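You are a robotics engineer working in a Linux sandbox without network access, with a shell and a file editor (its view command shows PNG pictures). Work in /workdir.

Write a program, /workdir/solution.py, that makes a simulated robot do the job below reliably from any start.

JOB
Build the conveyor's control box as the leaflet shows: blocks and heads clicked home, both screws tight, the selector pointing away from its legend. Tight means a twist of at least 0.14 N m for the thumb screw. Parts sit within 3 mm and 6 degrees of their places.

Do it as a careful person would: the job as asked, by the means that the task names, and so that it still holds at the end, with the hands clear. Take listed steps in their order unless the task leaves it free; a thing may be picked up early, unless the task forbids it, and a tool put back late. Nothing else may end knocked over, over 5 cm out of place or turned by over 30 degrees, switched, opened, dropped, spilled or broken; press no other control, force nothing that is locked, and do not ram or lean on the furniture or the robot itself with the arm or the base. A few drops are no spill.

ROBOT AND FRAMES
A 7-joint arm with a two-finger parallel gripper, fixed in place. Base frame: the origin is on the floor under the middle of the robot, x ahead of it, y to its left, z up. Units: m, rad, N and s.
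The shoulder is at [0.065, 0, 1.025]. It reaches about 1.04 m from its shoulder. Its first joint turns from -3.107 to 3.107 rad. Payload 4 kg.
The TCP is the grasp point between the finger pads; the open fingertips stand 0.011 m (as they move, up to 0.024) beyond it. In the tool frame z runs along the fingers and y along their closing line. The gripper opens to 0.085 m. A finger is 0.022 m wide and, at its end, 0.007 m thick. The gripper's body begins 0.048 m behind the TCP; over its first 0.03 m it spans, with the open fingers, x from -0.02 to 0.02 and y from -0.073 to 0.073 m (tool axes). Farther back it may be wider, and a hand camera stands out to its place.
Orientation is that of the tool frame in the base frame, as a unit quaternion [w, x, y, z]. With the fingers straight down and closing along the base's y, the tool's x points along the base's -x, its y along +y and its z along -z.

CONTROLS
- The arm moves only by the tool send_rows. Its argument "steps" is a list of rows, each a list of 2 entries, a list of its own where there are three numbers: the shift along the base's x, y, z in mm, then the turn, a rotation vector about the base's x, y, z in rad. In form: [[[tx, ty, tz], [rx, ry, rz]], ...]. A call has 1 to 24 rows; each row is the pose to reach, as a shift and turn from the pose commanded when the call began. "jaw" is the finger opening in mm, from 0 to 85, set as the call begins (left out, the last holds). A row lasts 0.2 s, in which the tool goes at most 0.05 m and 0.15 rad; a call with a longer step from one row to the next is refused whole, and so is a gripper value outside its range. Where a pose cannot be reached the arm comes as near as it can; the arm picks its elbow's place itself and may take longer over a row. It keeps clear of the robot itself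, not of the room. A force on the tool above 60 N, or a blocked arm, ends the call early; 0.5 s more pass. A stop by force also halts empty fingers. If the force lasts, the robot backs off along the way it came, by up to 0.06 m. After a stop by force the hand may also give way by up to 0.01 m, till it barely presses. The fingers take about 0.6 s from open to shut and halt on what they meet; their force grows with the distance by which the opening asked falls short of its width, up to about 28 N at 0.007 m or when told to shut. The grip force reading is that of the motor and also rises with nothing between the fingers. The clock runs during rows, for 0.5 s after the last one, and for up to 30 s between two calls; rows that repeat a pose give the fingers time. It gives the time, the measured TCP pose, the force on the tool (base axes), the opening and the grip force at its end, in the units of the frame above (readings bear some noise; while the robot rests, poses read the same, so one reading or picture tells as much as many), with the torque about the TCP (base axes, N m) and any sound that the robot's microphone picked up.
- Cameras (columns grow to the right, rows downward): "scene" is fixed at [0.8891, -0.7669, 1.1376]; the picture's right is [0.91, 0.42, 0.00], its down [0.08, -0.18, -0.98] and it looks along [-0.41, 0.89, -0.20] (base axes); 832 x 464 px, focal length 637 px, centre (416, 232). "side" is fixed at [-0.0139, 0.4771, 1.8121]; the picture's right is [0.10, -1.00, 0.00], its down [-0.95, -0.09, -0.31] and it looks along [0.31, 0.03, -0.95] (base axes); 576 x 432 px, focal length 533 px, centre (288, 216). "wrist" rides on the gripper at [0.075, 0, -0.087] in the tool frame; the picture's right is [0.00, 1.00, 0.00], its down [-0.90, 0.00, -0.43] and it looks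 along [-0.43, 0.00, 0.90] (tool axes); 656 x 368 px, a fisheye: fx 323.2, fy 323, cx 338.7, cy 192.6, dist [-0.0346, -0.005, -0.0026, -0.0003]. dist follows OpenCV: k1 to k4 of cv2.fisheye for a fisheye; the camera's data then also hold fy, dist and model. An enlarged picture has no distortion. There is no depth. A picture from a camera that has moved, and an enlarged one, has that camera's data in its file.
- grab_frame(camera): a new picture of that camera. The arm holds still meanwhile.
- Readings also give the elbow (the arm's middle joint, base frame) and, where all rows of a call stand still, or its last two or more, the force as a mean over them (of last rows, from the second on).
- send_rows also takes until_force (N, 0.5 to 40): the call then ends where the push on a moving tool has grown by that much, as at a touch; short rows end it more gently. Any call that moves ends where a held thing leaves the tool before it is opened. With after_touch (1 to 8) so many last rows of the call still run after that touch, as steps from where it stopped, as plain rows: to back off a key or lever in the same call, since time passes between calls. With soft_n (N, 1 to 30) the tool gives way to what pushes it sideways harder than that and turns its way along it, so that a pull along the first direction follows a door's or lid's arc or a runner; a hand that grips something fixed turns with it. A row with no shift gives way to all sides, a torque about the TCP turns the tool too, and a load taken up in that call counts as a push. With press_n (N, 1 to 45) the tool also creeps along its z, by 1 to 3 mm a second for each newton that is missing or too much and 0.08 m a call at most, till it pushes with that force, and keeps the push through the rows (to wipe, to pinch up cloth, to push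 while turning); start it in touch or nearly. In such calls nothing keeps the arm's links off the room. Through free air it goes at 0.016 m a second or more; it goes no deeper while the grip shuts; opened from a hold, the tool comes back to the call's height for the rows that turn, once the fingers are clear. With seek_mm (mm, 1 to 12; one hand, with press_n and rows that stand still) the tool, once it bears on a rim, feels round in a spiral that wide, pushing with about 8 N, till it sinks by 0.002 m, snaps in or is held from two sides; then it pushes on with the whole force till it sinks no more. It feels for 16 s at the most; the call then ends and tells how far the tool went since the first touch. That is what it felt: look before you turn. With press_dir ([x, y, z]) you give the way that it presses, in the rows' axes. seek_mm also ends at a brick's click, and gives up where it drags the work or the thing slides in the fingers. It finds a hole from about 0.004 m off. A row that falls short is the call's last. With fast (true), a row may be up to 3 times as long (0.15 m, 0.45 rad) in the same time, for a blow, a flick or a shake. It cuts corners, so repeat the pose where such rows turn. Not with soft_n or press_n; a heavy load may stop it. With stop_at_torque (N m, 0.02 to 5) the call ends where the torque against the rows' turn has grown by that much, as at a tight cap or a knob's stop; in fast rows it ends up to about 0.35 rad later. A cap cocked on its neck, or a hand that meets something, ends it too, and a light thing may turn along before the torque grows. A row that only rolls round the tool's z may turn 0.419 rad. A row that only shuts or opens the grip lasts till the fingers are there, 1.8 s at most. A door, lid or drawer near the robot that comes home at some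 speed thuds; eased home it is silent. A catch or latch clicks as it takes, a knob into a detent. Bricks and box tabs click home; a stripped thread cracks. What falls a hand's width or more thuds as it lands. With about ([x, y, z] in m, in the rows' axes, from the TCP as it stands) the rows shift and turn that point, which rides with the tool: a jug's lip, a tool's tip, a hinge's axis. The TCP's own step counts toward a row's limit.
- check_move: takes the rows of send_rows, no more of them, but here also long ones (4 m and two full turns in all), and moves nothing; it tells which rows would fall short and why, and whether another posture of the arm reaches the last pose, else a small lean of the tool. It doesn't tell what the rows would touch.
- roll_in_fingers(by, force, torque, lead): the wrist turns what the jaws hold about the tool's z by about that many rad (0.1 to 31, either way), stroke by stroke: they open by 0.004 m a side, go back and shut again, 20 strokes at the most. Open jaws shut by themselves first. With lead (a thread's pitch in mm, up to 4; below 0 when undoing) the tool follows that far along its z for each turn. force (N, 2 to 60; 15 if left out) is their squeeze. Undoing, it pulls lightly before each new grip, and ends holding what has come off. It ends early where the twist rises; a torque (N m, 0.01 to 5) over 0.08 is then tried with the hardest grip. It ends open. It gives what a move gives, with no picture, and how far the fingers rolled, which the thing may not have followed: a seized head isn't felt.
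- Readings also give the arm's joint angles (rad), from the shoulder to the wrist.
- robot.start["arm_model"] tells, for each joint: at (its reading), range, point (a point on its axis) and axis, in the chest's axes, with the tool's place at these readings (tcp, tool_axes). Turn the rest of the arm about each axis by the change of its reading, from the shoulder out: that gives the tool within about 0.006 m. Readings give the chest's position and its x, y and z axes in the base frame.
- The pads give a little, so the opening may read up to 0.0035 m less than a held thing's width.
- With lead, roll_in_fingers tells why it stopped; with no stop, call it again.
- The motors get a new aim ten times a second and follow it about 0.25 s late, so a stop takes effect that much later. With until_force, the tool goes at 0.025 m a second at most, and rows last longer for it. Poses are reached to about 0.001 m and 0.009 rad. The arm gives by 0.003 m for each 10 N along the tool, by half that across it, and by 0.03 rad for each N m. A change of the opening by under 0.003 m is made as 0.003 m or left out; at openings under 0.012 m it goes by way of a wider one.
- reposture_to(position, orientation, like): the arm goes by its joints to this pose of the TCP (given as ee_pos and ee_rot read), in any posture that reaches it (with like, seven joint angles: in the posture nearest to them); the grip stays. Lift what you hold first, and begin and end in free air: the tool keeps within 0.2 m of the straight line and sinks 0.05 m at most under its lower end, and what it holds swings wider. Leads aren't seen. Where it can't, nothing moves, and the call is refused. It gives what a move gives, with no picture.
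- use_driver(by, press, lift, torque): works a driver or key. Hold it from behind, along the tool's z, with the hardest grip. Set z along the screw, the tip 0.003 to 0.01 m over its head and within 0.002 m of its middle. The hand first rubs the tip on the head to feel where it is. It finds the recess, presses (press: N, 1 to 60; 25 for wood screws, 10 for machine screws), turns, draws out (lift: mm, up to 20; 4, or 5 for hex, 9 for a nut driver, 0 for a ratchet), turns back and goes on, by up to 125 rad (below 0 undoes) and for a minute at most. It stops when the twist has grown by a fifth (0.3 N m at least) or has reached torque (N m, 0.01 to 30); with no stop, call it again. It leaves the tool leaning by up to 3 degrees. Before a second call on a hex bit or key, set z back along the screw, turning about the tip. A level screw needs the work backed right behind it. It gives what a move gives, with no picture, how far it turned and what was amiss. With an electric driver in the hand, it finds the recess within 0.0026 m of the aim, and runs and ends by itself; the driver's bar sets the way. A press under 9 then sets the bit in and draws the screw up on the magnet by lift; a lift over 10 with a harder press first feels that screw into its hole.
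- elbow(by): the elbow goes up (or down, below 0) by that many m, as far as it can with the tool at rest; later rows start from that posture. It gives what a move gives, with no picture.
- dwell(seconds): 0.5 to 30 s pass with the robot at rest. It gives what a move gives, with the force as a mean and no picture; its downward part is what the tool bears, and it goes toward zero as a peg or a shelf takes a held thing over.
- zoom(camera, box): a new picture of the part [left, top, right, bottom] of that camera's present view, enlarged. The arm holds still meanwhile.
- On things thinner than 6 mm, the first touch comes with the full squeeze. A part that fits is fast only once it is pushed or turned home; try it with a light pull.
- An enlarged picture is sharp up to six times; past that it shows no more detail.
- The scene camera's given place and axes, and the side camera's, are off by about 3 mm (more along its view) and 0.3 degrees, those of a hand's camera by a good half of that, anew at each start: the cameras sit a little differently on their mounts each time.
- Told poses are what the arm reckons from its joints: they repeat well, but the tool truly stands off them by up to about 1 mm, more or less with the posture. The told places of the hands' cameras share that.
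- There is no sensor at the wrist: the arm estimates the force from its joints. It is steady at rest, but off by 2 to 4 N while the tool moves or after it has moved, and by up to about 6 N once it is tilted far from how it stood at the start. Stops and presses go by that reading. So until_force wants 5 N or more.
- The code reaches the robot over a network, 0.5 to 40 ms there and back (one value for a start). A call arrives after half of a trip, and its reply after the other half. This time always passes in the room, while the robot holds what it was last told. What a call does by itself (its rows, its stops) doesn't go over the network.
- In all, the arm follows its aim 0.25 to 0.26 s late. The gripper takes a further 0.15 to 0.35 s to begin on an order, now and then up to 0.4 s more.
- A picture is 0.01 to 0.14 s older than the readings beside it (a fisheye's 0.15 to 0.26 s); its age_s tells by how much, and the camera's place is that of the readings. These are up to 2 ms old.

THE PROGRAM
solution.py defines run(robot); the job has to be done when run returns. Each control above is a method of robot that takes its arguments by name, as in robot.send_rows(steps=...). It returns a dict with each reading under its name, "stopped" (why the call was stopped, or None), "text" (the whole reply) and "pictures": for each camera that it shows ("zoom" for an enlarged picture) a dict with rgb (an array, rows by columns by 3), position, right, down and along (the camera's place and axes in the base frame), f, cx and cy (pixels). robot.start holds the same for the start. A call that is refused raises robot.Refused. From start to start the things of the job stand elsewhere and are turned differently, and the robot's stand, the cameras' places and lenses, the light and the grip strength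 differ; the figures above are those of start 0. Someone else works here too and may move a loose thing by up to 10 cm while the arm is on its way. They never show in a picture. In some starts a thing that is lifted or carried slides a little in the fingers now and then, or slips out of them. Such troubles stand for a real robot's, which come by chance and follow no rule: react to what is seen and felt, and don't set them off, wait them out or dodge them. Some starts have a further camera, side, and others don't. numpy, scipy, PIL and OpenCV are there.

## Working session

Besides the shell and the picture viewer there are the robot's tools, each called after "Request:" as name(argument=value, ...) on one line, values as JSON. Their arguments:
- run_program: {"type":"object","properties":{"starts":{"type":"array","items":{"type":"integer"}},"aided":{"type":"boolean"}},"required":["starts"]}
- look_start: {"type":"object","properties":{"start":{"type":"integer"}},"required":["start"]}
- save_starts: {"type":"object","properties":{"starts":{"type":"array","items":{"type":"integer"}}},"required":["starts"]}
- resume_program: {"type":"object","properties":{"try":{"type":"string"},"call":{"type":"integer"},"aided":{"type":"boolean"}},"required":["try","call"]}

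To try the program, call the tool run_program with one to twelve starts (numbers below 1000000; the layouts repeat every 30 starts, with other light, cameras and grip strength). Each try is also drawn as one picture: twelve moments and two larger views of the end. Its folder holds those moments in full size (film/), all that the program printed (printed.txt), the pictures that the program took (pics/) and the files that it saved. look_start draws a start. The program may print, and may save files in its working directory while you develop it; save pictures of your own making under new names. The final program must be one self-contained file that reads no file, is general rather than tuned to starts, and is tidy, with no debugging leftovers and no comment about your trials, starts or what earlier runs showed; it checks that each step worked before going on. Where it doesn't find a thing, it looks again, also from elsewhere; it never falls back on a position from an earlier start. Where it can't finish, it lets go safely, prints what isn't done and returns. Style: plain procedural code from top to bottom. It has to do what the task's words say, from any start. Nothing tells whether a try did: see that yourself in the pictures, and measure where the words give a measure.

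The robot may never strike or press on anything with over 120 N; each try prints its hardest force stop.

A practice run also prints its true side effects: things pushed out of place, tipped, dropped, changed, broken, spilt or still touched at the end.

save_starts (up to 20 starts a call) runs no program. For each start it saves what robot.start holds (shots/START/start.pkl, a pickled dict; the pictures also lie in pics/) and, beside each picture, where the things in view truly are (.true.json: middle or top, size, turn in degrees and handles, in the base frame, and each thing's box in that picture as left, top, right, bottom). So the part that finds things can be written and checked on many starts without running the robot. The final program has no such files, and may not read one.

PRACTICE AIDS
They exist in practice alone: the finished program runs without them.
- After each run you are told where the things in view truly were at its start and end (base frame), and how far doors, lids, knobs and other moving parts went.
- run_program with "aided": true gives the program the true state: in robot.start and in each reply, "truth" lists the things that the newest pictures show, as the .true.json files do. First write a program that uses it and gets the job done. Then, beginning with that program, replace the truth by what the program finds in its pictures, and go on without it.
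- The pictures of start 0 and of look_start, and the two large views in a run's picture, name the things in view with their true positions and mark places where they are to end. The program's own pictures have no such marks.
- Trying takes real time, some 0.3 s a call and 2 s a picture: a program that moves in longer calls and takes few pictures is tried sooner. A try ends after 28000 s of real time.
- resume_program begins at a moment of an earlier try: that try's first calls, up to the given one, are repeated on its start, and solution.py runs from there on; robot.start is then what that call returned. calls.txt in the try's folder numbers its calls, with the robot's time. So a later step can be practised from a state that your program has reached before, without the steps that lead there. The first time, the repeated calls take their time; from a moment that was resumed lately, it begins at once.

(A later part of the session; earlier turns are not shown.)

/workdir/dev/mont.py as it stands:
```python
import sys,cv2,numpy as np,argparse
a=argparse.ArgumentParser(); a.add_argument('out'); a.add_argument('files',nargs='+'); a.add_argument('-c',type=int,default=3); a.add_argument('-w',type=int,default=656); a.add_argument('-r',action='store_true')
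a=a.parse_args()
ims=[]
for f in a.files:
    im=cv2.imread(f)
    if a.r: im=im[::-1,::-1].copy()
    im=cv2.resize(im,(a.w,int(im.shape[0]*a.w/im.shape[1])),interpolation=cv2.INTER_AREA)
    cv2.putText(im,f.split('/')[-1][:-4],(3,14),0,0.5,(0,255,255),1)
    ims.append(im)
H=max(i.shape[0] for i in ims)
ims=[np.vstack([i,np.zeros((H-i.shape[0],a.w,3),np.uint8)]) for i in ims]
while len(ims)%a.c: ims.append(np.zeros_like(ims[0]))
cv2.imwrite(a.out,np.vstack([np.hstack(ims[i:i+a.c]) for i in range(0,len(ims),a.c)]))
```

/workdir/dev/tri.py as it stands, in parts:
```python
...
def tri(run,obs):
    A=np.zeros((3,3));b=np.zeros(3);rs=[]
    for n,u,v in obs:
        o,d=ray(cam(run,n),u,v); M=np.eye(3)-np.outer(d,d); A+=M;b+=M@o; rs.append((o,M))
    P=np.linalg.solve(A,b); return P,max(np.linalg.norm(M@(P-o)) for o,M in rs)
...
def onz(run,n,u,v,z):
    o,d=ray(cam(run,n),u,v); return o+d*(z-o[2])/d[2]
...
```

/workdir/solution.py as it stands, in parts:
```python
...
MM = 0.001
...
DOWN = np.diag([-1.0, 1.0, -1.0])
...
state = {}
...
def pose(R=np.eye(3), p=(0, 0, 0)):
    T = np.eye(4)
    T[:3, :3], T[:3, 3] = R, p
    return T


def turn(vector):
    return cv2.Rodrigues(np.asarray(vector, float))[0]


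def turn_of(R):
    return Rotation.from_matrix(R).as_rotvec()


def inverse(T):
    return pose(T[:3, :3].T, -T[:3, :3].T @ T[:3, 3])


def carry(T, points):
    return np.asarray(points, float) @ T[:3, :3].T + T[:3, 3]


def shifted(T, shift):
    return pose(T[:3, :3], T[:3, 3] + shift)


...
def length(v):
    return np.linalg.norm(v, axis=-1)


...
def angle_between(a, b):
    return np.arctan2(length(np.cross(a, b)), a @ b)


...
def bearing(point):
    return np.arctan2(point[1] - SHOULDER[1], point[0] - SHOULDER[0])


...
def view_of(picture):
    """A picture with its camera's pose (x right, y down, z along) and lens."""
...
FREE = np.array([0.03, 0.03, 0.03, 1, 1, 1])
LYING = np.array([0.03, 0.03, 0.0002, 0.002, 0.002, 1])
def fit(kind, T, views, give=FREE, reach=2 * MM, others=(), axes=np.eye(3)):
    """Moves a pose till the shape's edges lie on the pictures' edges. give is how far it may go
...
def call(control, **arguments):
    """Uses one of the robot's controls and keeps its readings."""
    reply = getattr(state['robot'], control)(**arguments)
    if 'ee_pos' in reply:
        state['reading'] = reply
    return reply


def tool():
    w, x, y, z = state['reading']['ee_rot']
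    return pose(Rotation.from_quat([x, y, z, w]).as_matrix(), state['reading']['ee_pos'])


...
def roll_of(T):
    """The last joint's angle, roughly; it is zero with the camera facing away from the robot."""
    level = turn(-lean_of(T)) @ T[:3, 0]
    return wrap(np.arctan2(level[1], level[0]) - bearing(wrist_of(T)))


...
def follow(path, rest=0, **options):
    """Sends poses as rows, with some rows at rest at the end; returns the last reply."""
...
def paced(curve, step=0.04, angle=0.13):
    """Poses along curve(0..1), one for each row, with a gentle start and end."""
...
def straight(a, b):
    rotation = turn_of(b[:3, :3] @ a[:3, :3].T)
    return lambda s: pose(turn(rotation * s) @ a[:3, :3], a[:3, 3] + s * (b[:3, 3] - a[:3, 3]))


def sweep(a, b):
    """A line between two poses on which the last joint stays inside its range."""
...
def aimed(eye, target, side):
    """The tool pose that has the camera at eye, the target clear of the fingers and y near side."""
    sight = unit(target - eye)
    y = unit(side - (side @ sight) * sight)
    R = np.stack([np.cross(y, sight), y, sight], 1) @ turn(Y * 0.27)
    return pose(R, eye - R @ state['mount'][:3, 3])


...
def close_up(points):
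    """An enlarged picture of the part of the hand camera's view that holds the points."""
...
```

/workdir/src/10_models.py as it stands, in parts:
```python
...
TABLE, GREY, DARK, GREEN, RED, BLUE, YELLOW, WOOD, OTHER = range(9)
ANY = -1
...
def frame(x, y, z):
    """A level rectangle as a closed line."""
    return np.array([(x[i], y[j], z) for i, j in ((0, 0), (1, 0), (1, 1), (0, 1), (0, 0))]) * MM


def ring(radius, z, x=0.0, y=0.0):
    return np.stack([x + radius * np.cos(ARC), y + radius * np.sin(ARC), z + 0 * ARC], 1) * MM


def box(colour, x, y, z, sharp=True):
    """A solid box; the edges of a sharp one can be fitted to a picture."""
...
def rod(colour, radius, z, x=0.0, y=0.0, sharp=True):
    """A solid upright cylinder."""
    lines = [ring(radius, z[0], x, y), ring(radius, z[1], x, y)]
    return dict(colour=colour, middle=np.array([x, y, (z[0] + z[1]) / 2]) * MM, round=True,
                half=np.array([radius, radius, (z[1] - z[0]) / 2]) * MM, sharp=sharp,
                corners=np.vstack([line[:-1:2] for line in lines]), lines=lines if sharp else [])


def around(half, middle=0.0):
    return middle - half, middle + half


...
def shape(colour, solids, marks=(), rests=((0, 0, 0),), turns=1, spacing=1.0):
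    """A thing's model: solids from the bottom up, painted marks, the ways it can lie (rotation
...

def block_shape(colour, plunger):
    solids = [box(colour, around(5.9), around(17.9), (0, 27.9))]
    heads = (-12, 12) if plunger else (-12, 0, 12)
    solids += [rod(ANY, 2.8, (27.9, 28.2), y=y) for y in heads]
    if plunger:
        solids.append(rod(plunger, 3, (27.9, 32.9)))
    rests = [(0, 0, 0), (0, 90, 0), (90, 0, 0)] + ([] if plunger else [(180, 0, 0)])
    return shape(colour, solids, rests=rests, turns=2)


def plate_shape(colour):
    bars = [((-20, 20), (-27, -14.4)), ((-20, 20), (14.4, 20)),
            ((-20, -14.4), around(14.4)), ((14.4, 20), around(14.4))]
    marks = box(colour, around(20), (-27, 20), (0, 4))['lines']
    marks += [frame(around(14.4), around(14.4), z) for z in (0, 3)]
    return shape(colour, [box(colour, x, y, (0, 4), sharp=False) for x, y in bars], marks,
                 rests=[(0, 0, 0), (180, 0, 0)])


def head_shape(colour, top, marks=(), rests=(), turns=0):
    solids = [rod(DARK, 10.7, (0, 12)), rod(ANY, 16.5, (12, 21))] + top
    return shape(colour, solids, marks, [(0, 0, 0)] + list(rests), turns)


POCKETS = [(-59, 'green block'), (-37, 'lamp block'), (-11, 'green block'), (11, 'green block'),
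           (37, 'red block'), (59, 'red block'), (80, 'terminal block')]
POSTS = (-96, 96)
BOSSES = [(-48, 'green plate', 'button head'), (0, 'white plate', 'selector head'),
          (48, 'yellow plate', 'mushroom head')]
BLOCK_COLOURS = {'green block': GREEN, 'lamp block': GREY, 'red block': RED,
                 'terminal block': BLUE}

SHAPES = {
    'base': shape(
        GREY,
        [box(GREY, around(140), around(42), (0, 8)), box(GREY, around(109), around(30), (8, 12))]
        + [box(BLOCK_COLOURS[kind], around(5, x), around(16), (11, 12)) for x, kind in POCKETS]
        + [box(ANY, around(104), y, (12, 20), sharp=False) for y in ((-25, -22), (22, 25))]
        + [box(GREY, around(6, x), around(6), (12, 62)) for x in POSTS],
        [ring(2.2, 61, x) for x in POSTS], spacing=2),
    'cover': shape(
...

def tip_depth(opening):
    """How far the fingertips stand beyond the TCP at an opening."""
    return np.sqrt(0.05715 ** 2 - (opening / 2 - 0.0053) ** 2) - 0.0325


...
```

View /workdir/start0/pics/000_side.png

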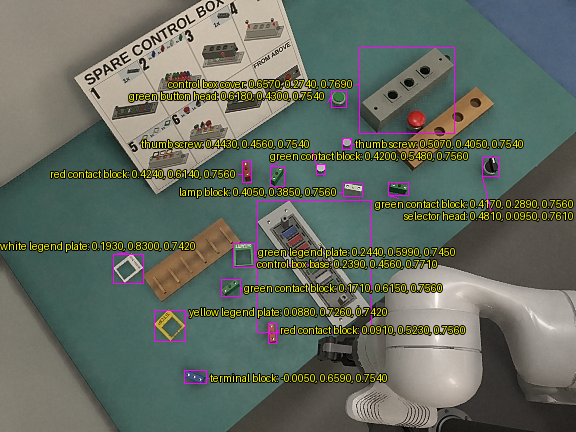

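View /workdir/start0/pics/000_scene.png

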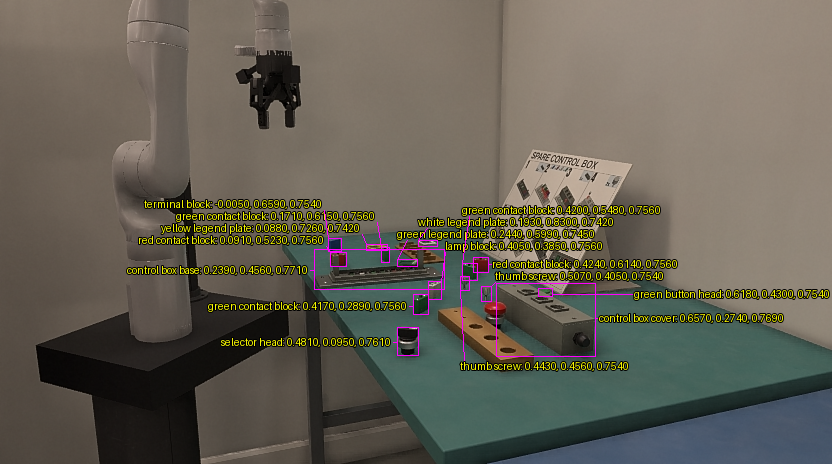

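```bash
cd /workdir && python3 - <<'E'
import json
d=json.load(open('shots/0/pics/000_side.true.json'))
print({k:v for k,v in d.items() if k!='things'})
for t in d['things']: print(t)
E
ls runs runs/007_start1 runs/008_start0 | head -60; cat dev/t_geom.py
```

```text
{'time_s': 0.0}
{'name': 'control box base', 'centre': [0.239, 0.456, 0.771], 'size': [0.28, 0.084, 0.062], 'yaw': 41.0, 'tilt': 0, 'foot_top_z': [0.74, 0.802], 'box': [257, 200, 371, 332]}
{'name': 'control box cover', 'centre': [0.657, 0.274, 0.769], 'size': [0.242, 0.06, 0.058], 'yaw': -45.0, 'tilt': 0, 'foot_top_z': [0.74, 0.798], 'box': [359, 47, 454, 133]}
{'name': 'green legend plate', 'centre': [0.244, 0.599, 0.745], 'size': [0.04, 0.047, 0.004], 'yaw': 100.0, 'tilt': 5, 'foot_top_z': [0.74, 0.75], 'box': [233, 243, 254, 267]}
{'name': 'white legend plate', 'centre': [0.193, 0.83, 0.742], 'size': [0.04, 0.047, 0.004], 'yaw': 47.0, 'tilt': 0, 'foot_top_z': [0.74, 0.744], 'box': [113, 254, 143, 283]}
{'name': 'yellow legend plate', 'centre': [0.088, 0.726, 0.742], 'size': [0.04, 0.047, 0.004], 'yaw': 143.0, 'tilt': 0, 'foot_top_z': [0.74, 0.744], 'box': [154, 310, 185, 341]}
{'name': 'green contact block', 'centre': [0.171, 0.615, 0.756], 'size': [0.012, 0.036, 0.033], 'yaw': -136.0, 'tilt': 0, 'foot_top_z': [0.74, 0.773], 'box': [221, 279, 240, 296]}
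{'name': 'lamp block', 'centre': [0.405, 0.385, 0.756], 'size': [0.012, 0.036, 0.033], 'yaw': -6.0, 'tilt': 0, 'foot_top_z': [0.74, 0.773], 'box': [343, 183, 362, 196]}
{'name': 'green contact block', 'centre': [0.42, 0.548, 0.756], 'size': [0.012, 0.036, 0.033], 'yaw': -117.0, 'tilt': 0, 'foot_top_z': [0.74, 0.773], 'box': [270, 166, 284, 186]}
{'name': 'green contact block', 'centre': [0.417, 0.289, 0.756], 'size': [0.012, 0.036, 0.033], 'yaw': 173.0, 'tilt': 0, 'foot_top_z': [0.74, 0.773], 'box': [388, 182, 408, 195]}
{'name': 'red contact block', 'centre': [0.424, 0.614, 0.756], 'size': [0.012, 0.036, 0.033], 'yaw': 107.0, 'tilt': 0, 'foot_top_z': [0.74, 0.773], 'box': [242, 161, 251, 182]}
{'name': 'red contact block', 'centre': [0.091, 0.523, 0.756], 'size': [0.012, 0.036, 0.033], 'yaw': -76.0, 'tilt': 0, 'foot_top_z': [0.74, 0.773], 'box': [268, 323, 276, 343]}
{'name': 'terminal block', 'centre': [-0.005, 0.659, 0.754], 'size': [0.012, 0.036, 0.028], 'yaw': 165.0, 'tilt': 0, 'foot_top_z': [0.74, 0.768], 'box': [184, 370, 206, 383]}
{'name': 'thumb screw', 'centre': [0.507, 0.405, 0.754], 'size': [0.019, 0.019, 0.028], 'yaw': -68.0, 'tilt': 0, 'foot_top_z': [0.74, 0.768], 'box': [342, 138, 351, 149]}
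{'name': 'thumb screw', 'centre': [0.443, 0.456, 0.754], 'size': [0.019, 0.019, 0.028], 'yaw': 73.0, 'tilt': 0, 'foot_top_z': [0.74, 0.768], 'box': [316, 164, 325, 174]}
{'name': 'green button head', 'centre': [0.618, 0.43, 0.754], 'size': [0.033, 0.033, 0.028], 'yaw': 82.0, 'tilt': 0, 'foot_top_z': [0.74, 0.768], 'box': [331, 91, 346, 107]}
{'name': 'selector head', 'centre': [0.481, 0.095, 0.761], 'size': [0.033, 0.033, 0.042], 'yaw': -77.0, 'tilt': 0, 'foot_top_z': [0.74, 0.782], 'box': [482, 157, 499, 176]}
runs:
003_start0
004_start0
005_start0
006_start0
007_start1
007_start18
007_start23
007_start26
007_start3
007_start9
008_start0

runs/007_start1:
calls.txt
film
film.png
pics
printed.txt
solution.py
survey.pkl

runs/008_start0:
calls.txt
film
film.png
geom.pkl
pics
printed.txt
solution.py
import pickle
def run(robot):
    state.update(robot=robot, reading=robot.start, z=0.74, mount_error=np.eye(4))
    state['lens']=view_of(robot.start['pictures']['wrist'])
    state['mount']=inverse(tool())@state['lens']['told']
    out={}
    def views(name,P,size,dist,specs):
        P=np.array(P)
        for roll,lean in specs:
            side=turn(Z*(bearing(P)+roll+np.pi))@Y
            x=np.cross(side,-Z)
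            eye=P+dist*(Z*np.cos(lean)+x*np.sin(lean))
            T=aimed(eye,P,side)
            if not reachable(T): T=aimed(eye-outward(P)*0.08,P,side)
            if not reachable(T): continue
            follow(paced(sweep(tool(),shifted(tool(),Z*max(0,0.92-tool()[2,3])))))
            follow(paced(sweep(tool(),shifted(T,Z*max(0,0.92-T[2,3])))))
            follow(paced(sweep(tool(),T)),rest=2)
            out.setdefault(name,[]).append(close_up(P+CUBE*size*(1,1,0.4)))
    ax=np.array([np.cos(np.radians(41)),np.sin(np.radians(41)),0])
    B=np.array([0.239,0.456,0.76])
    four=[(-2.3,0.25),(-0.8,0.25),(0.8,0.25),(2.3,0.25)]
    for t in (-0.065,0.065):
        views('base',B+t*ax,0.065,0.24,four+[(-1.6,-0.5),(1.6,-0.5)])
    mix=[(-2.2,0.2),(2.2,0.2),(-1.2,-0.7),(1.2,-0.7),(0.0,0.0)]
    for name,P in [('green block',[0.417,0.289,0.756]),('screw',[0.443,0.456,0.754]),('button head',[0.618,0.43,0.754]),('selector head',[0.481,0.095,0.761]),('mushroom head',[0.568,0.274,0.765]),('yellow plate',[0.088,0.726,0.742])]:
        views(name,P,0.022,0.18,mix)
    views('cover',[0.657,0.274,0.78],0.11,0.28,[(-2.2,0.1),(2.2,0.1),(-1.2,-0.4),(1.2,-0.4),(0.0,0.0)])
    views('drilled rack',[0.57,0.2,0.75],0.12,0.28,[(-2.2,0.1),(2.2,0.1),(-1.2,-0.4),(1.2,-0.4)])
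    views('slotted rack',[0.2,0.71,0.75],0.1,0.28,[(-2.2,0.1),(2.2,0.1),(-1.2,-0.4),(1.2,-0.4)])
    pickle.dump(out,open('geom.pkl','wb'))
```

```bash
cd /workdir && python3 - <<'E'
import sys; sys.path.insert(0,'dev')
from tri import *
run='003_start0'
print(tri(run,[(1,32,172),(2,308,27)]))
print(tri(run,[(1,213,431),(2,153,318)]))
print(tri(run,[(1,557,200),(2,397,447)]))
print(onz(run,1,213,431,0.74),onz(run,1,557,200,0.74))
E
python3 dev/mont.py pics/a.png runs/003_start0/pics/001_zoom.png runs/003_start0/pics/002_zoom.png -c 2 -w 640
```

```text
(array([0.46128814, 0.89494176, 1.00947371]), np.float64(0.0027404648600436884))
(array([0.35194998, 0.79539519, 0.74868661]), np.float64(0.0035466583906965774))
(array([0.63747546, 0.48825992, 0.74842637]), np.float64(0.0053020813129790855))
[0.35147346 0.79620072 0.74      ] [0.63669622 0.4866583  0.74      ]
```

View /workdir/pics/a.png

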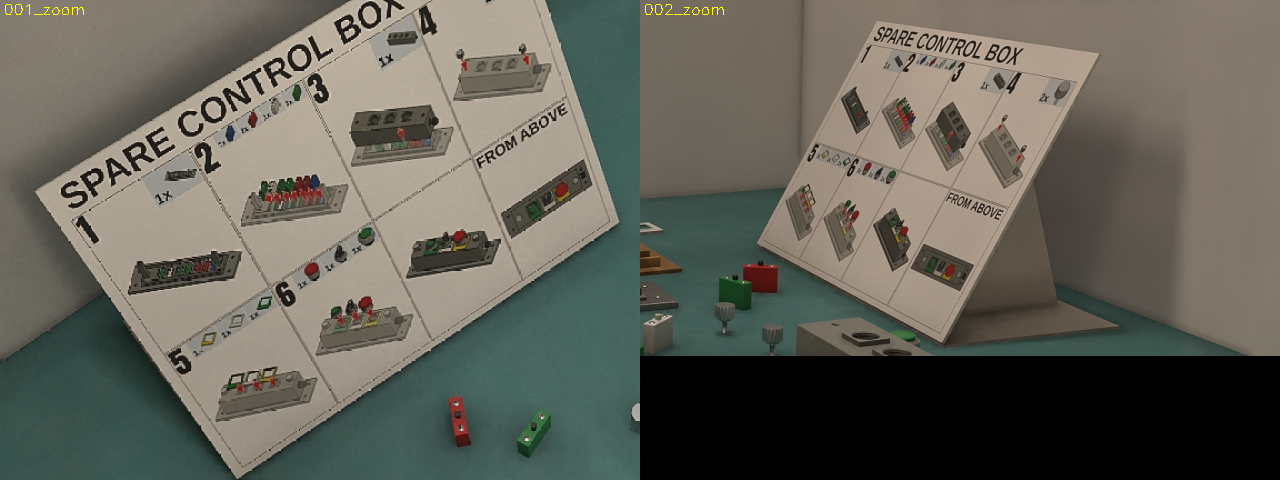

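```bash
cd /workdir && python3 - <<'E'
s=open('src/10_models.py').read()
a=s.index('def block_shape'); b=s.index('def tip_depth')
new='''def block_shape(colour, plunger):
    solids = [box(colour, around(5.85), around(17.8), (0, 27.9))]
    heads = (-12, 12) if plunger else (-12, 0, 12)
    solids += [rod(ANY, 3, (27.9, 28.2), y=y) for y in heads]
    if plunger:
        solids.append(rod(plunger, 3, (27.9, 32.7)))
    rests = [(0, 0, 0), (0, 90, 0), (90, 0, 0)] + ([] if plunger else [(180, 0, 0)])
    return shape(colour, solids, rests=rests, turns=2)


def plate_shape(colour):
    bars = [((-20, 20), (-29, -14.4)), ((-20, 20), (14.4, 18)),
            ((-20, -14.4), around(14.4)), ((14.4, 20), around(14.4))]
    marks = box(colour, around(19.9), (-28.9, 17.9), (0, 3.8))['lines']
    marks += [frame(around(14.4), around(14.4), z) for z in (0, 2.7)]
    return shape(colour, [box(colour, x, y, (0, 3.8), sharp=False) for x, y in bars], marks,
                 rests=[(0, 0, 0), (180, 0, 0)])


def head_shape(colour, top, marks=(), rests=(), turns=0):
    solids = [rod(DARK, 10.5, (0, 13)), rod(ANY, 16.4, (13, 22.4))] + top
    return shape(colour, solids, marks, [(0, 0, 0)] + list(rests), turns)


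POCKETS = [(-59, 'green block'), (-37, 'lamp block'), (-11, 'green block'), (11, 'green block'),
           (37, 'red block'), (59, 'red block'), (80, 'terminal block')]
POSTS = (-97, 97)
BOSSES = [(-48, 'green plate', 'button head'), (0, 'white plate', 'selector head'),
          (48, 'yellow plate', 'mushroom head')]
BLOCK_COLOURS = {'green block': GREEN, 'lamp block': GREY, 'red block': RED,
                 'terminal block': BLUE}

SHAPES = {
    'leaflet': shape(GREY, [box(ANY, around(210), (0, 300), (-4, 0))], rests=[(60, 0, 0)],
                     spacing=6),
    'base': shape(
        GREY,
        [box(GREY, around(140), around(42), (0, 7.8), sharp=False),
         box(GREY, around(110.2), around(30.2), (8, 10.8))]
        + [box(BLOCK_COLOURS[kind], around(5, x), around(16), (12, 12.4), sharp=False)
           for x, kind in POCKETS]
        + [box(ANY, around(104), y, (12, 20), sharp=False) for y in ((-26, -24), (24, 26))]
        + [box(GREY, around(5.9, x), around(5.9), (12, 62)) for x in POSTS],
        [frame(around(139), around(41.1), 8)]
        + [frame(around(5, x), around(16), 12.4) for x, _ in POCKETS], spacing=2),
    'cover': shape(
        GREY,
        [box(DARK, (110, 132), around(9), (16, 34), sharp=False),
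         box(GREY, around(109.9), around(29.8), (0, 53.9))]
        + [box(GREY, around(14, x), around(14), (54, 58.2)) for x, _, _ in BOSSES]
        + [rod(ANY, 11, (58.2, 58.3), x, sharp=False) for x, _, _ in BOSSES],
        [ring(10.9, 58.3, x) for x, _, _ in BOSSES] + [ring(2.8, 53.9, x) for x in POSTS],
        spacing=2),
    'green block': block_shape(GREEN, DARK),
    'red block': block_shape(RED, DARK),
    'lamp block': block_shape(GREY, ANY),
    'terminal block': block_shape(BLUE, None),
    'screw': shape(GREY, [rod(ANY, 2.47, (0, 12)), rod(ANY, 6, (12, 16)), rod(ANY, 9.1, (16, 27.9)),
                          rod(GREY, 9, (27.8, 28), sharp=False)],
                   rests=[(0, 0, 0), (0, 90, 0), (0, 180, 0)], turns=0, spacing=0.7),
    'green plate': plate_shape(GREEN),
    'white plate': plate_shape(GREY),
    'yellow plate': plate_shape(YELLOW),
    'button head': head_shape(GREEN, [rod(GREEN, 12.5, (24, 27))], [ring(15, 24)],
                              [(0, 90, 0), (0, 180, 0)]),
    'selector head': head_shape(DARK, [rod(DARK, 13.5, (24, 27.5)),
                                       box(DARK, around(4.4), around(15.7), (28, 41.4)),
                                       box(GREY, around(1.3), (2, 15.2), (41.9, 42))],
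                                [ring(15, 24)], [(0, 90, 0)], turns=1),
    'mushroom head': head_shape(RED, [rod(RED, 9, (22.4, 32), sharp=False),
                                      rod(RED, 19.05, (32, 39.7)),
                                      rod(RED, 13, (39.7, 45), sharp=False)], [],
                                [(0, 90, 0), (0, 180, 0)]),
    'drilled rack': shape(WOOD, [box(WOOD, around(122), around(28), (0, 20))], turns=2, spacing=3),
    'slotted rack': shape(
        WOOD, [box(WOOD, around(100), around(34), (0, 5))]
        + [box(WOOD, around(2, x), around(23), (5, 15)) for x in np.linspace(-82.5, 82.5, 6)],
        turns=2, spacing=3),
}


'''
open('src/10_models.py','w').write(s[:a]+new+s[b:])
E
cat > dev/t_base.py <<'E'
import pickle
def desc(T): return '%s yaw %.2f tilt %.1f'%((T[:3,3]*1000).round(2),np.degrees(np.arctan2(T[1,0],T[0,0])),np.degrees(angle_between(Z,T[:3,2])))
def Ttab(x,y,yaw,z=0.74): return pose(turn(Z*np.radians(yaw)),[x,y,z])
LOG=open('log.txt','w')
def log(*a): print(*a,file=LOG,flush=True)
def say(tag,r): log(tag,'|',r['text'][:700].replace('\n',' / '))
def setup(robot):
    np.set_printoptions(precision=4,suppress=True,linewidth=200)
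    state.update(robot=robot, reading=robot.start, z=0.74, mount_error=np.eye(4))
    pic=call('grab_frame',camera='wrist')['pictures']['wrist']
    state['lens']=view_of(pic)
    state['mount']=inverse(tool())@state['lens']['told']
    state['mount_error']=np.array(%s)
def go(T,z=0.92,**o):
    follow(paced(sweep(tool(),shifted(tool(),Z*max(0,z-tool()[2,3])))),**o)
    follow(paced(sweep(tool(),shifted(T,Z*max(0,z-T[2,3])))))
    follow(paced(sweep(tool(),T)),rest=1)
def settle(T):
    for _ in range(3):
        if length(tool()[:3,3]-T[:3,3])<0.15*MM and length(turn_of(tool()[:3,:3].T@T[:3,:3]))<0.003: break
        follow([T],rest=1)
def look(kind,T,specs,dist=0.18,give=LYING,reach=2*MM):
    P=carry(T,SHAPES[kind]['middle']); vs=[]
    for roll,lean in specs:
        side=turn(Z*(bearing(P)+roll+np.pi))@Y
        x=np.cross(side,-Z)
        go(aimed(P+dist*(Z*np.cos(lean)+x*np.sin(lean)),P,side),z=0.88); follow([tool()],rest=1)
        vs.append(close_up(carry(T,SHAPES[kind]['corners'])))
    T,q=fit(kind,T,vs,give,reach); log('look',kind,desc(T),round(q,2))
    return T
def grasp_pose(T,p,yaw=0):
    c=[T@pose(turn(Z*(yaw+k*np.pi))@DOWN,p) for k in (0,1)]
    return c
def pick(kind,T,G,width,extra=12):
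    go(shifted(G,Z*0.05),jaw=width+extra); settle(shifted(G,Z*0.05))
    r=follow(paced(straight(tool(),G),0.02),rest=1); settle(G)
    r=call('send_rows',steps=[[[0,0,0],[0,0,0]]]*3,jaw=0); say('grip',r)
    H=inverse(tool())@T
    r=follow(paced(straight(tool(),shifted(tool(),Z*0.08)),0.02),rest=2); say('lift',r)
    v=close_up(carry(tool()@H,SHAPES[kind]['corners']))
    T2,q=fit(kind,tool()@H,[v],np.array([.002,.0002,.002,.003,.05,.003]),1.5*MM,axes=tool()[:3,:3])
    H2=inverse(tool())@T2; D=H2@inverse(H)
    log('in hand',(H2-H)[:3,3]*1000,np.degrees(turn_of(D[:3,:3])),round(q,2))
    return H
E
python3 - <<'E'
import numpy as np
E=np.load('/workdir/dev/E0.npy')
s=open('/workdir/dev/t_base.py').read().replace('np.array(%s)','np.array(%s)'%E.tolist())
open('/workdir/dev/t_base.py','w').write(s)
E
cat > dev/t_p1.py <<'E'
def run(robot):
    setup(robot)
    B=look('base',Ttab(0.239,0.456,41),[(-1.5,0.1),(1.5,0.1)],0.3); log(B.tolist())
    for kind,T,x in [('green block',Ttab(0.417,0.289,173),-59),('lamp block',Ttab(0.405,0.385,-6),-37)]:
        T=look(kind,T,[(0,0)])
        t=tip_depth(0.034)
        goal=B@pose(p=[x*MM,0,0.012])
        G=min(grasp_pose(T,[0,0,0.013+t]),key=lambda G:abs(roll_of(G)))
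        H=pick(kind,T,G,36)
        P=min([goal@pose(turn(Z*k*np.pi))@inverse(H) for k in (0,1)],key=lambda G:abs(roll_of(G)))
        go(shifted(P,Z*0.02)); settle(shifted(P,Z*0.012))
        close_up(carry(tool()@H,SHAPES[kind]['corners']*1.5))
        if x==-59:
            for i in range(22):
                r=call('send_rows',steps=[[[0,0,-1],[0,0,0]]]*3); log(i,(tool()-P)[:3,3]*1000,r['ft_force'],r['wrist_torque'],r.get('sound'),r['stopped'],[k for k in r if k!='text'] if i==0 else '')
                if 'click' in r['text']: say('click',r)
                if r['ft_force'][2]>30: break
        else:
            r=follow([shifted(P,Z*z*MM) for z in (8,4,0,-3)],until_force=6); say('touch',r); log((tool()-P)[:3,3]*1000)
            r=call('send_rows',steps=[[[0,0,0],[0,0,0]]]*8,press_n=25); say('press',r); log((tool()-P)[:3,3]*1000)
        close_up(carry(tool()@H,SHAPES[kind]['corners']*1.5))
        r=call('send_rows',steps=[[[0,0,0],[0,0,0]]]*3); say('rest',r)
        r=follow([shifted(tool(),Z*r['ft_force'][2]*0.3*MM)],rest=2); say('ease',r); log((tool()-P)[:3,3]*1000)
        r=call('send_rows',steps=[[[0,0,0],[0,0,0]]]*3,jaw=46); say('open',r)
        follow(paced(straight(tool(),shifted(tool(),Z*0.06)),0.02),rest=2)
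        T=look(kind,goal,[(1.0,-0.4),(-1,-0.4)],give=FREE); log('in base',desc(inverse(B)@T))
E
cat src/*.py dev/t_base.py dev/t_p1.py > solution.py
```

```text
(no output)
```

Request:
run_program(starts=[0])

```text
start 0: the program ran to its end; ended at 150 s after 117 calls; force stops 0; side effects: station base is still touched; picture: runs/009_start0/film.png
truly, at the start (base frame, m): control box base middle [0.239, 0.456, 0.771], turned 41.0 degrees; control box cover middle [0.657, 0.274, 0.769], turned -45.0 degrees; green legend plate middle [0.244, 0.599, 0.745], turned 100.0 degrees; white legend plate middle [0.193, 0.83, 0.742], turned 47.0 degrees; yellow legend plate middle [0.088, 0.726, 0.742], turned 143.0 degrees; green contact block middle [0.171, 0.615, 0.756], turned -136.0 degrees; lamp block middle [0.405, 0.385, 0.756], turned -6.0 degrees; green contact block middle [0.42, 0.548, 0.756], turned -117.0 degrees; green contact block middle [0.417, 0.289, 0.756], turned 173.0 degrees; red contact block middle [0.424, 0.614, 0.756], turned 107.0 degrees; red contact block middle [0.091, 0.523, 0.756], turned -76.0 degrees; terminal block middle [-0.005, 0.659, 0.754], turned 165.0 degrees; thumb screw middle [0.507, 0.405, 0.754], turned -68.0 degrees; thumb screw middle [0.443, 0.456, 0.754], turned 73.0 degrees; green button head middle [0.618, 0.43, 0.754], turned 82.0 degrees; selector head middle [0.481, 0.095, 0.761], turned -77.0 degrees
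truly, at the end (base frame, m): control box base middle [0.239, 0.456, 0.771], turned 41.0 degrees; control box cover middle [0.657, 0.274, 0.769], turned -45.0 degrees; green legend plate middle [0.244, 0.599, 0.745], turned 100.0 degrees; white legend plate middle [0.193, 0.83, 0.742], turned 47.0 degrees; yellow legend plate middle [0.088, 0.726, 0.742], turned 143.0 degrees; green contact block middle [0.171, 0.615, 0.756], turned -136.0 degrees; lamp block middle [0.211, 0.432, 0.769], turned 41.0 degrees; green contact block middle [0.42, 0.548, 0.756], turned -117.0 degrees; green contact block middle [0.194, 0.417, 0.769], turned -139.0 degrees; red contact block middle [0.424, 0.614, 0.756], turned 107.0 degrees; red contact block middle [0.091, 0.523, 0.756], turned -76.0 degrees; terminal block middle [-0.005, 0.659, 0.754], turned 165.0 degrees; thumb screw middle [0.507, 0.405, 0.754], turned -68.0 degrees; thumb screw middle [0.443, 0.456, 0.754], turned 73.0 degrees; green button head middle [0.618, 0.43, 0.754], turned 82.0 degrees; selector head middle [0.481, 0.095, 0.761], turned -77.0 degrees
```

```bash
cd /workdir && cat runs/009_start0/log.txt | cut -c1-800; ls runs/009_start0/pics
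```

```text
look base [238.71 456.79 740.04] yaw 41.16 tilt 0.0 0.84
[[0.7528787834132281, -0.658159197120653, -9.344364902668547e-05, 0.23870647179206], [0.6581591860850464, 0.7528787227148263, 0.00033860768030253815, 0.45679195134303635], [-0.00015250602388178233, -0.00031643133438870525, 0.9999999383065599, 0.7400388374704874], [0.0, 0.0, 0.0, 1.0]]
look green block [416.84 289.63 740.01] yaw 172.76 tilt 0.0 0.93
grip | clock: 39.4 / ee_pos: [0.4167, 0.2902, 0.7769] / ee_rot: [0.0, 0.998, -0.062, -0.001] / ft_force: [-0.7, -1.2, -0.7] / mean force: [-0.8, -1.26, -0.75] / wrist_torque: [0.06, 0.09, -0.07] / finger_gap: 0.0359 / grasp_force: 27.9 / joint angles: [0.948, 0.744, 0.408, 1.812, -0.447, 0.681, -0.405] / elbow: [0.2321, 0.2289, 1.3331] / joints allow a turn about the tool's z of: [3.142, -4.887] / chest position: [-0.0, -0.0, 1.0247] / chest axes: [[1.0, 0.0, 0.0], [0.0, 1.0, 0.0], [0.0, 0.0, 1.0]]
lift | clock: 41.3 / ee_pos: [0.4168, 0.2894, 0.8568] / ee_rot: [0.0, 0.998, -0.062, -0.002] / ft_force: [-0.3, -1.6, -2.2] / mean force: [-0.35, -1.48, -2.02] / wrist_torque: [0.06, 0.0, -0.14] / finger_gap: 0.0359 / grasp_force: 27.4 / joint angles: [0.995, 0.602, 0.478, 1.752, -0.349, 0.874, -0.483] / elbow: [0.1959, 0.198, 1.3699] / joints allow a turn about the tool's z of: [3.142, -4.887] / chest position: [-0.0, -0.0, 1.0247] / chest axes: [[1.0, 0.0, 0.0], [0.0, 1.0, 0.0], [0.0, 0.0, 1.0]]
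in hand [-0.9477 -0.0114  0.1784] [-0.0014 -0.2015 -0.0007] 0.4
0 [ 0.0362 -0.6548 11.4652] [0.5, -0.4, -0.9] [-0.08, 0.04, 0.03] None None ['stopped', 'clock', 'ee_pos', 'ee_rot', 'ft_force', 'mean force', 'wrist_torque', 'finger_gap', 'grasp_force', 'joint angles', 'elbow', "joints allow a turn about the tool's z of", 'chest position', 'chest axes', 'pictures']
1 [ 0.2362 -0.5548  9.9652] [0.4, -0.6, -0.8] [0.01, -0.03, 0.01] None None 
2 [ 0.2362 -0.2548  8.6652] [-0.1, -0.3, -0.4] [-0.03, -0.1, -0.04] None None 
3 [ 0.3362 -0.2548  7.6652] [-0.2, -0.5, -0.4] [-0.07, -0.07, -0.03] None None 
4 [ 0.1362 -0.3548  6.4652] [0.0, -0.3, -0.5] [-0.07, -0.02, -0.04] None None 
5 [ 0.3362 -0.3548  5.4652] [0.0, 0.0, -0.2] [-0.25, -0.03, 0.04] None None 
6 [ 0.3362 -0.3548  4.4652] [-0.2, 0.0, -0.3] [-0.25, -0.1, -0.06] None None 
7 [-0.0638 -0.4548  3.2652] [-0.1, 0.1, -0.1] [-0.21, -0.07, -0.07] None None 
8 [ 0.1362 -0.4548  3.0652] [0.3, -0.2, 1.9] [-0.23, -0.01, -0.01] None None 
9 [ 0.1362 -0.4548  3.0652] [0.2, -0.3, 2.6] [-0.24, -0.01, -0.02] None None 
10 [ 0.1362 -0.5548  2.9652] [0.1, -0.8, 4.6] [-0.25, 0.02, -0.01] None None 
11 [ 0.4362 -1.0548  0.7652] [0.1, -1.0, 2.8] [-0.19, 0.14, -0.01] None None 
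12 [ 0.4362 -1.0548  0.7652] [0.5, -2.0, 5.0] [-0.21, 0.13, 0.0] None None 
13 [ 0.4362 -1.0548  0.7652] [0.4, -2.6, 7.2] [-0.24, 0.13, 0.0] None None 
14 [ 0.4362 -1.0548  0.6652] [0.2, -3.2, 9.3] [-0.25, 0.14, 0.01] None None 
15 [ 0.4362 -1.0548  0.6652] [0.1, -3.9, 11.4] [-0.26, 0.15, 0.02] None None 
16 [ 0.4362 -0.9548  0.5652] [0.0, -4.4, 13.5] [-0.26, 0.16, 0.03] None None 
17 [ 0.4362 -0.9548  0.5652] [-0.1, -5.0, 15.6] [-0.28, 0.17, 0.04] None None 
18 [ 0.2362 -1.2548 -0.2348] [-0.2, -5.4, 16.4] [-0.47, 0.14, -0.12] None None 
19 [ 0.2362 -1.2548 -0.3348] [-0.4, -5.4, 17.9] [-0.47, 0.13, -0.13] None None 
20 [ 0.2362 -1.2548 -0.3348] [-0.8, -5.9, 20.2] [-0.48, 0.08, -0.11] None None 
21 [ 0.2362 -1.2548 -0.3348] [-1.0, -6.4, 22.2] [-0.52, 0.08, -0.14] None None 
rest | clock: 74.7 / ee_pos: [0.194, 0.417, 0.7886] / ee_rot: [0.002, 0.937, 0.35, 0.0] / ft_force: [-1.1, -6.3, 22.1] / mean force: [-1.02, -6.35, 22.14] / wrist_torque: [-0.54, 0.06, -0.14] / finger_gap: 0.0359 / grasp_force: 27.6 / joint angles: [1.401, 0.668, 0.209, 1.874, -0.216, 0.625, -0.344] / elbow: [0.1098, 0.257, 1.3539] / joints allow a turn about the tool's z of: [3.491, -4.538] / chest position: [-0.0002, -0.0004, 1.0247] / chest axes: [[1.0, 0.0, 0.0002], [0.0, 1.0, 0.0005], [-0.0002, -0.0005, 1.0]]
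ease | clock: 75.8 / ee_pos: [0.194, 0.417, 0.7886] / ee_rot: [0.002, 0.936, 0.351, 0.0] / ft_force: [0.2, -2.6, 7.5] / mean force: [0.07, -2.69, 8.12] / wrist_torque: [-0.38, 0.05, -0.15] / finger_gap: 0.0359 / grasp_force: 27.8 / joint angles: [1.401, 0.667, 0.208, 1.874, -0.216, 0.623, -0.344] / elbow: [0.1098, 0.257, 1.3539] / joints allow a turn about the tool's z of: [3.491, -4.538] / chest position: [-0.0001, -0.0002, 1.0247] / chest axes: [[1.0, 0.0, 0.0001], [0.0, 1.0, 0.0002], [-0.0001, -0.0002, 1.0]]
[ 0.2362 -1.2548 -0.3348]
open | clock: 77.7 / ee_pos: [0.194, 0.417, 0.7887] / ee_rot: [0.001, 0.937, 0.35, 0.001] / ft_force: [0.2, 0.9, -0.2] / mean force: [0.14, 0.74, -0.14] / wrist_torque: [-0.27, 0.17, -0.12] / finger_gap: 0.0459 / grasp_force: 0.0 / joint angles: [1.401, 0.667, 0.208, 1.876, -0.215, 0.623, -0.344] / elbow: [0.11, 0.2569, 1.355] / joints allow a turn about the tool's z of: [3.491, -4.538] / chest position: [-0.0, -0.0, 1.0247] / chest axes: [[1.0, 0.0, 0.0], [0.0, 1.0, 0.0], [0.0, 0.0, 1.0]]
look green block [193.63 418.2  752.42] yaw 41.15 tilt 0.6 0.83
in base [-59.34   0.61  12.38] yaw -0.01 tilt 0.6
look lamp block [404.65 385.31 740.01] yaw -5.56 tilt 0.0 0.86
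grip | clock: 117.4 / ee_pos: [0.4044, 0.3849, 0.7767] / ee_rot: [-0.001, 0.999, -0.05, 0.003] / ft_force: [0.1, -1.0, -1.4] / mean force: [0.16, -0.99, -1.39] / wrist_torque: [-0.07, 0.05, -0.2] / finger_gap: 0.0359 / grasp_force: 27.7 / joint angles: [0.454, 0.927, -0.677, 1.578, 0.707, 0.89, -1.496] / elbow: [0.3631, 0.1411, 1.2798] / joints allow a turn about the tool's z of: [2.967, -4.887] / chest position: [-0.0, -0.0, 1.0247] / chest axes: [[1.0, 0.0, 0.0], [0.0, 1.0, 0.0], [0.0, 0.0, 1.0]]
lift | clock: 119.3 / ee_pos: [0.4047, 0.385, 0.8569] / ee_rot: [-0.001, 0.999, -0.051, 0.002] / ft_force: [-0.3, -1.2, -2.3] / mean force: [-0.33, -1.13, -2.11] / wrist_torque: [0.07, 0.06, -0.07] / finger_gap: 0.0359 / grasp_force: 27.4 / joint angles: [0.415, 0.815, -0.757, 1.515, 0.618, 1.058, -1.426] / elbow: [0.34, 0.1161, 1.317] / joints allow a turn about the tool's z of: [2.967, -4.887] / chest position: [-0.0, -0.0, 1.0247] / chest axes: [[1.0, 0.0, 0.0], [0.0, 1.0, 0.0], [0.0, 0.0, 1.0]]
in hand [-0.5601 -0.109   0.3641] [-0.0116  0.1135  0.0019] 0.68
touch | clock: 128.5 / ee_pos: [0.2105, 0.4318, 0.7898] / ee_rot: [-0.001, 0.935, 0.353, 0.002] / ft_force: [0.8, 0.6, 0.1] / wrist_torque: [-0.16, 0.15, -0.02] / finger_gap: 0.0359 / grasp_force: 28.1 / joint angles: [0.717, 0.883, -0.846, 1.787, 0.855, 0.88, -1.246] / elbow: [0.3079, 0.206, 1.2958] / joints allow a turn about the tool's z of: [3.491, -4.538] / chest position: [-0.0, -0.0, 1.0247] / chest axes: [[1.0, 0.0, 0.0], [0.0, 1.0, 0.0], [0.0, 0.0, 1.0]] / stopped in row 4: the force on the tool changed by as much as was asked; the commanded pose now lies on the row's line, as far along as the tool got
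[-0.4744 -0.1973  1.0678]
press | clock: 130.6 / ee_pos: [0.2103, 0.4314, 0.7887] / ee_rot: [-0.001, 0.935, 0.353, 0.004] / ft_force: [-1.7, -7.5, 25.3] / mean force: [-1.42, -6.36, 21.6] / wrist_torque: [-0.28, 0.17, 0.04] / finger_gap: 0.0359 / grasp_force: 28.0 / joint angles: [0.723, 0.881, -0.84, 1.791, 0.857, 0.874, -1.25] / elbow: [0.3059, 0.2069, 1.2961] / joints allow a turn about the tool's z of: [3.491, -4.538] / chest position: [-0.0002, -0.0005, 1.0247] / chest axes: [[1.0, 0.0, 0.0002], [0.0, 1.0, 0.0006], [-0.0002, -0.0006, 1.0]] / heard: snap
[-0.6744 -0.5973 -0.0322]
rest | clock: 131.8 / ee_pos: [0.2103, 0.4314, 0.7887] / ee_rot: [-0.001, 0.935, 0.353, 0.004] / ft_force: [-1.9, -7.6, 24.9] / mean force: [-1.79, -7.62, 25.09] / wrist_torque: [-0.23, 0.2, -0.02] / finger_gap: 0.0359 / grasp_force: 27.9 / joint angles: [0.723, 0.881, -0.84, 1.791, 0.857, 0.873, -1.25] / elbow: [0.3059, 0.2069, 1.2961] / joints allow a turn about the tool's z of: [3.491, -4.538] / chest position: [-0.0002, -0.0005, 1.0247] / chest axes: [[1.0, 0.0, 0.0002], [0.0, 1.0, 0.0006], [-0.0002, -0.0006, 1.0]]
ease | clock: 132.9 / ee_pos: [0.2104, 0.4314, 0.7887] / ee_rot: [-0.001, 0.935, 0.353, 0.003] / ft_force: [-1.1, -3.6, 10.4] / mean force: [-0.99, -3.56, 10.25] / wrist_torque: [-0.11, 0.12, 0.02] / finger_gap: 0.0359 / grasp_force: 27.4 / joint angles: [0.721, 0.881, -0.838, 1.791, 0.855, 0.871, -1.248] / elbow: [0.3059, 0.2069, 1.2961] / joints allow a turn about the tool's z of: [3.491, -4.538] / chest position: [-0.0001, -0.0002, 1.0247] / chest axes: [[1.0, 0.0, 0.0001], [0.0, 1.0, 0.0003], [-0.0001, -0.0003, 1.0]]
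[-0.5744 -0.5973 -0.0322]
open | clock: 134.6 / ee_pos: [0.2103, 0.4314, 0.7886] / ee_rot: [-0.002, 0.935, 0.353, 0.004] / ft_force: [0.6, 0.6, -0.9] / mean force: [0.7, 0.44, -0.75] / wrist_torque: [-0.1, 0.13, 0.06] / finger_gap: 0.0459 / grasp_force: 0.1 / joint angles: [0.721, 0.88, -0.838, 1.792, 0.853, 0.869, -1.248] / elbow: [0.306, 0.2062, 1.2969] / joints allow a turn about the tool's z of: [3.491, -4.538] / chest position: [-0.0, -0.0, 1.0247] / chest axes: [[1.0, 0.0, 0.0], [0.0, 1.0, 0.0], [0.0, 0.0, 1.0]]
look lamp block [210.28 432.45 752.95] yaw 41.18 tilt 0.4 0.79
in base [-37.42   0.38  12.9 ] yaw 0.02 tilt 0.4
000_scene.json
000_scene.png
000_side.json
000_side.png
000_wrist.json
000_wrist.png
001_wrist.json
001_wrist.png
008_zoom.json
008_zoom.png
015_zoom.json
015_zoom.png
021_zoom.json
021_zoom.png
037_zoom.json
037_zoom.png
045_zoom.json
045_zoom.png
072_zoom.json
072_zoom.png
084_zoom.json
084_zoom.png
090_zoom.json
090_zoom.png
096_zoom.json
096_zoom.png
112_zoom.json
112_zoom.png
120_zoom.json
120_zoom.png
123_zoom.json
123_zoom.png
134_zoom.json
134_zoom.png
140_zoom.json
140_zoom.png
```

```bash
cd /workdir && grep -n -i "snap\|heard" runs/009_start0/calls.txt | head; sed -n 55,58p runs/009_start0/calls.txt | cut -c1-300; cd runs/009_start0/pics && python3 ../../../dev/mont.py ../../../pics/a.png 037_zoom.png 045_zoom.png 072_zoom.png 084_zoom.png 112_zoom.png 120_zoom.png 123_zoom.png 140_zoom.png -c 4 -w 400
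```

```text
55 68.0 s send_rows
56 69.2 s send_rows
57 70.2 s send_rows
58 71.4 s send_rows
```

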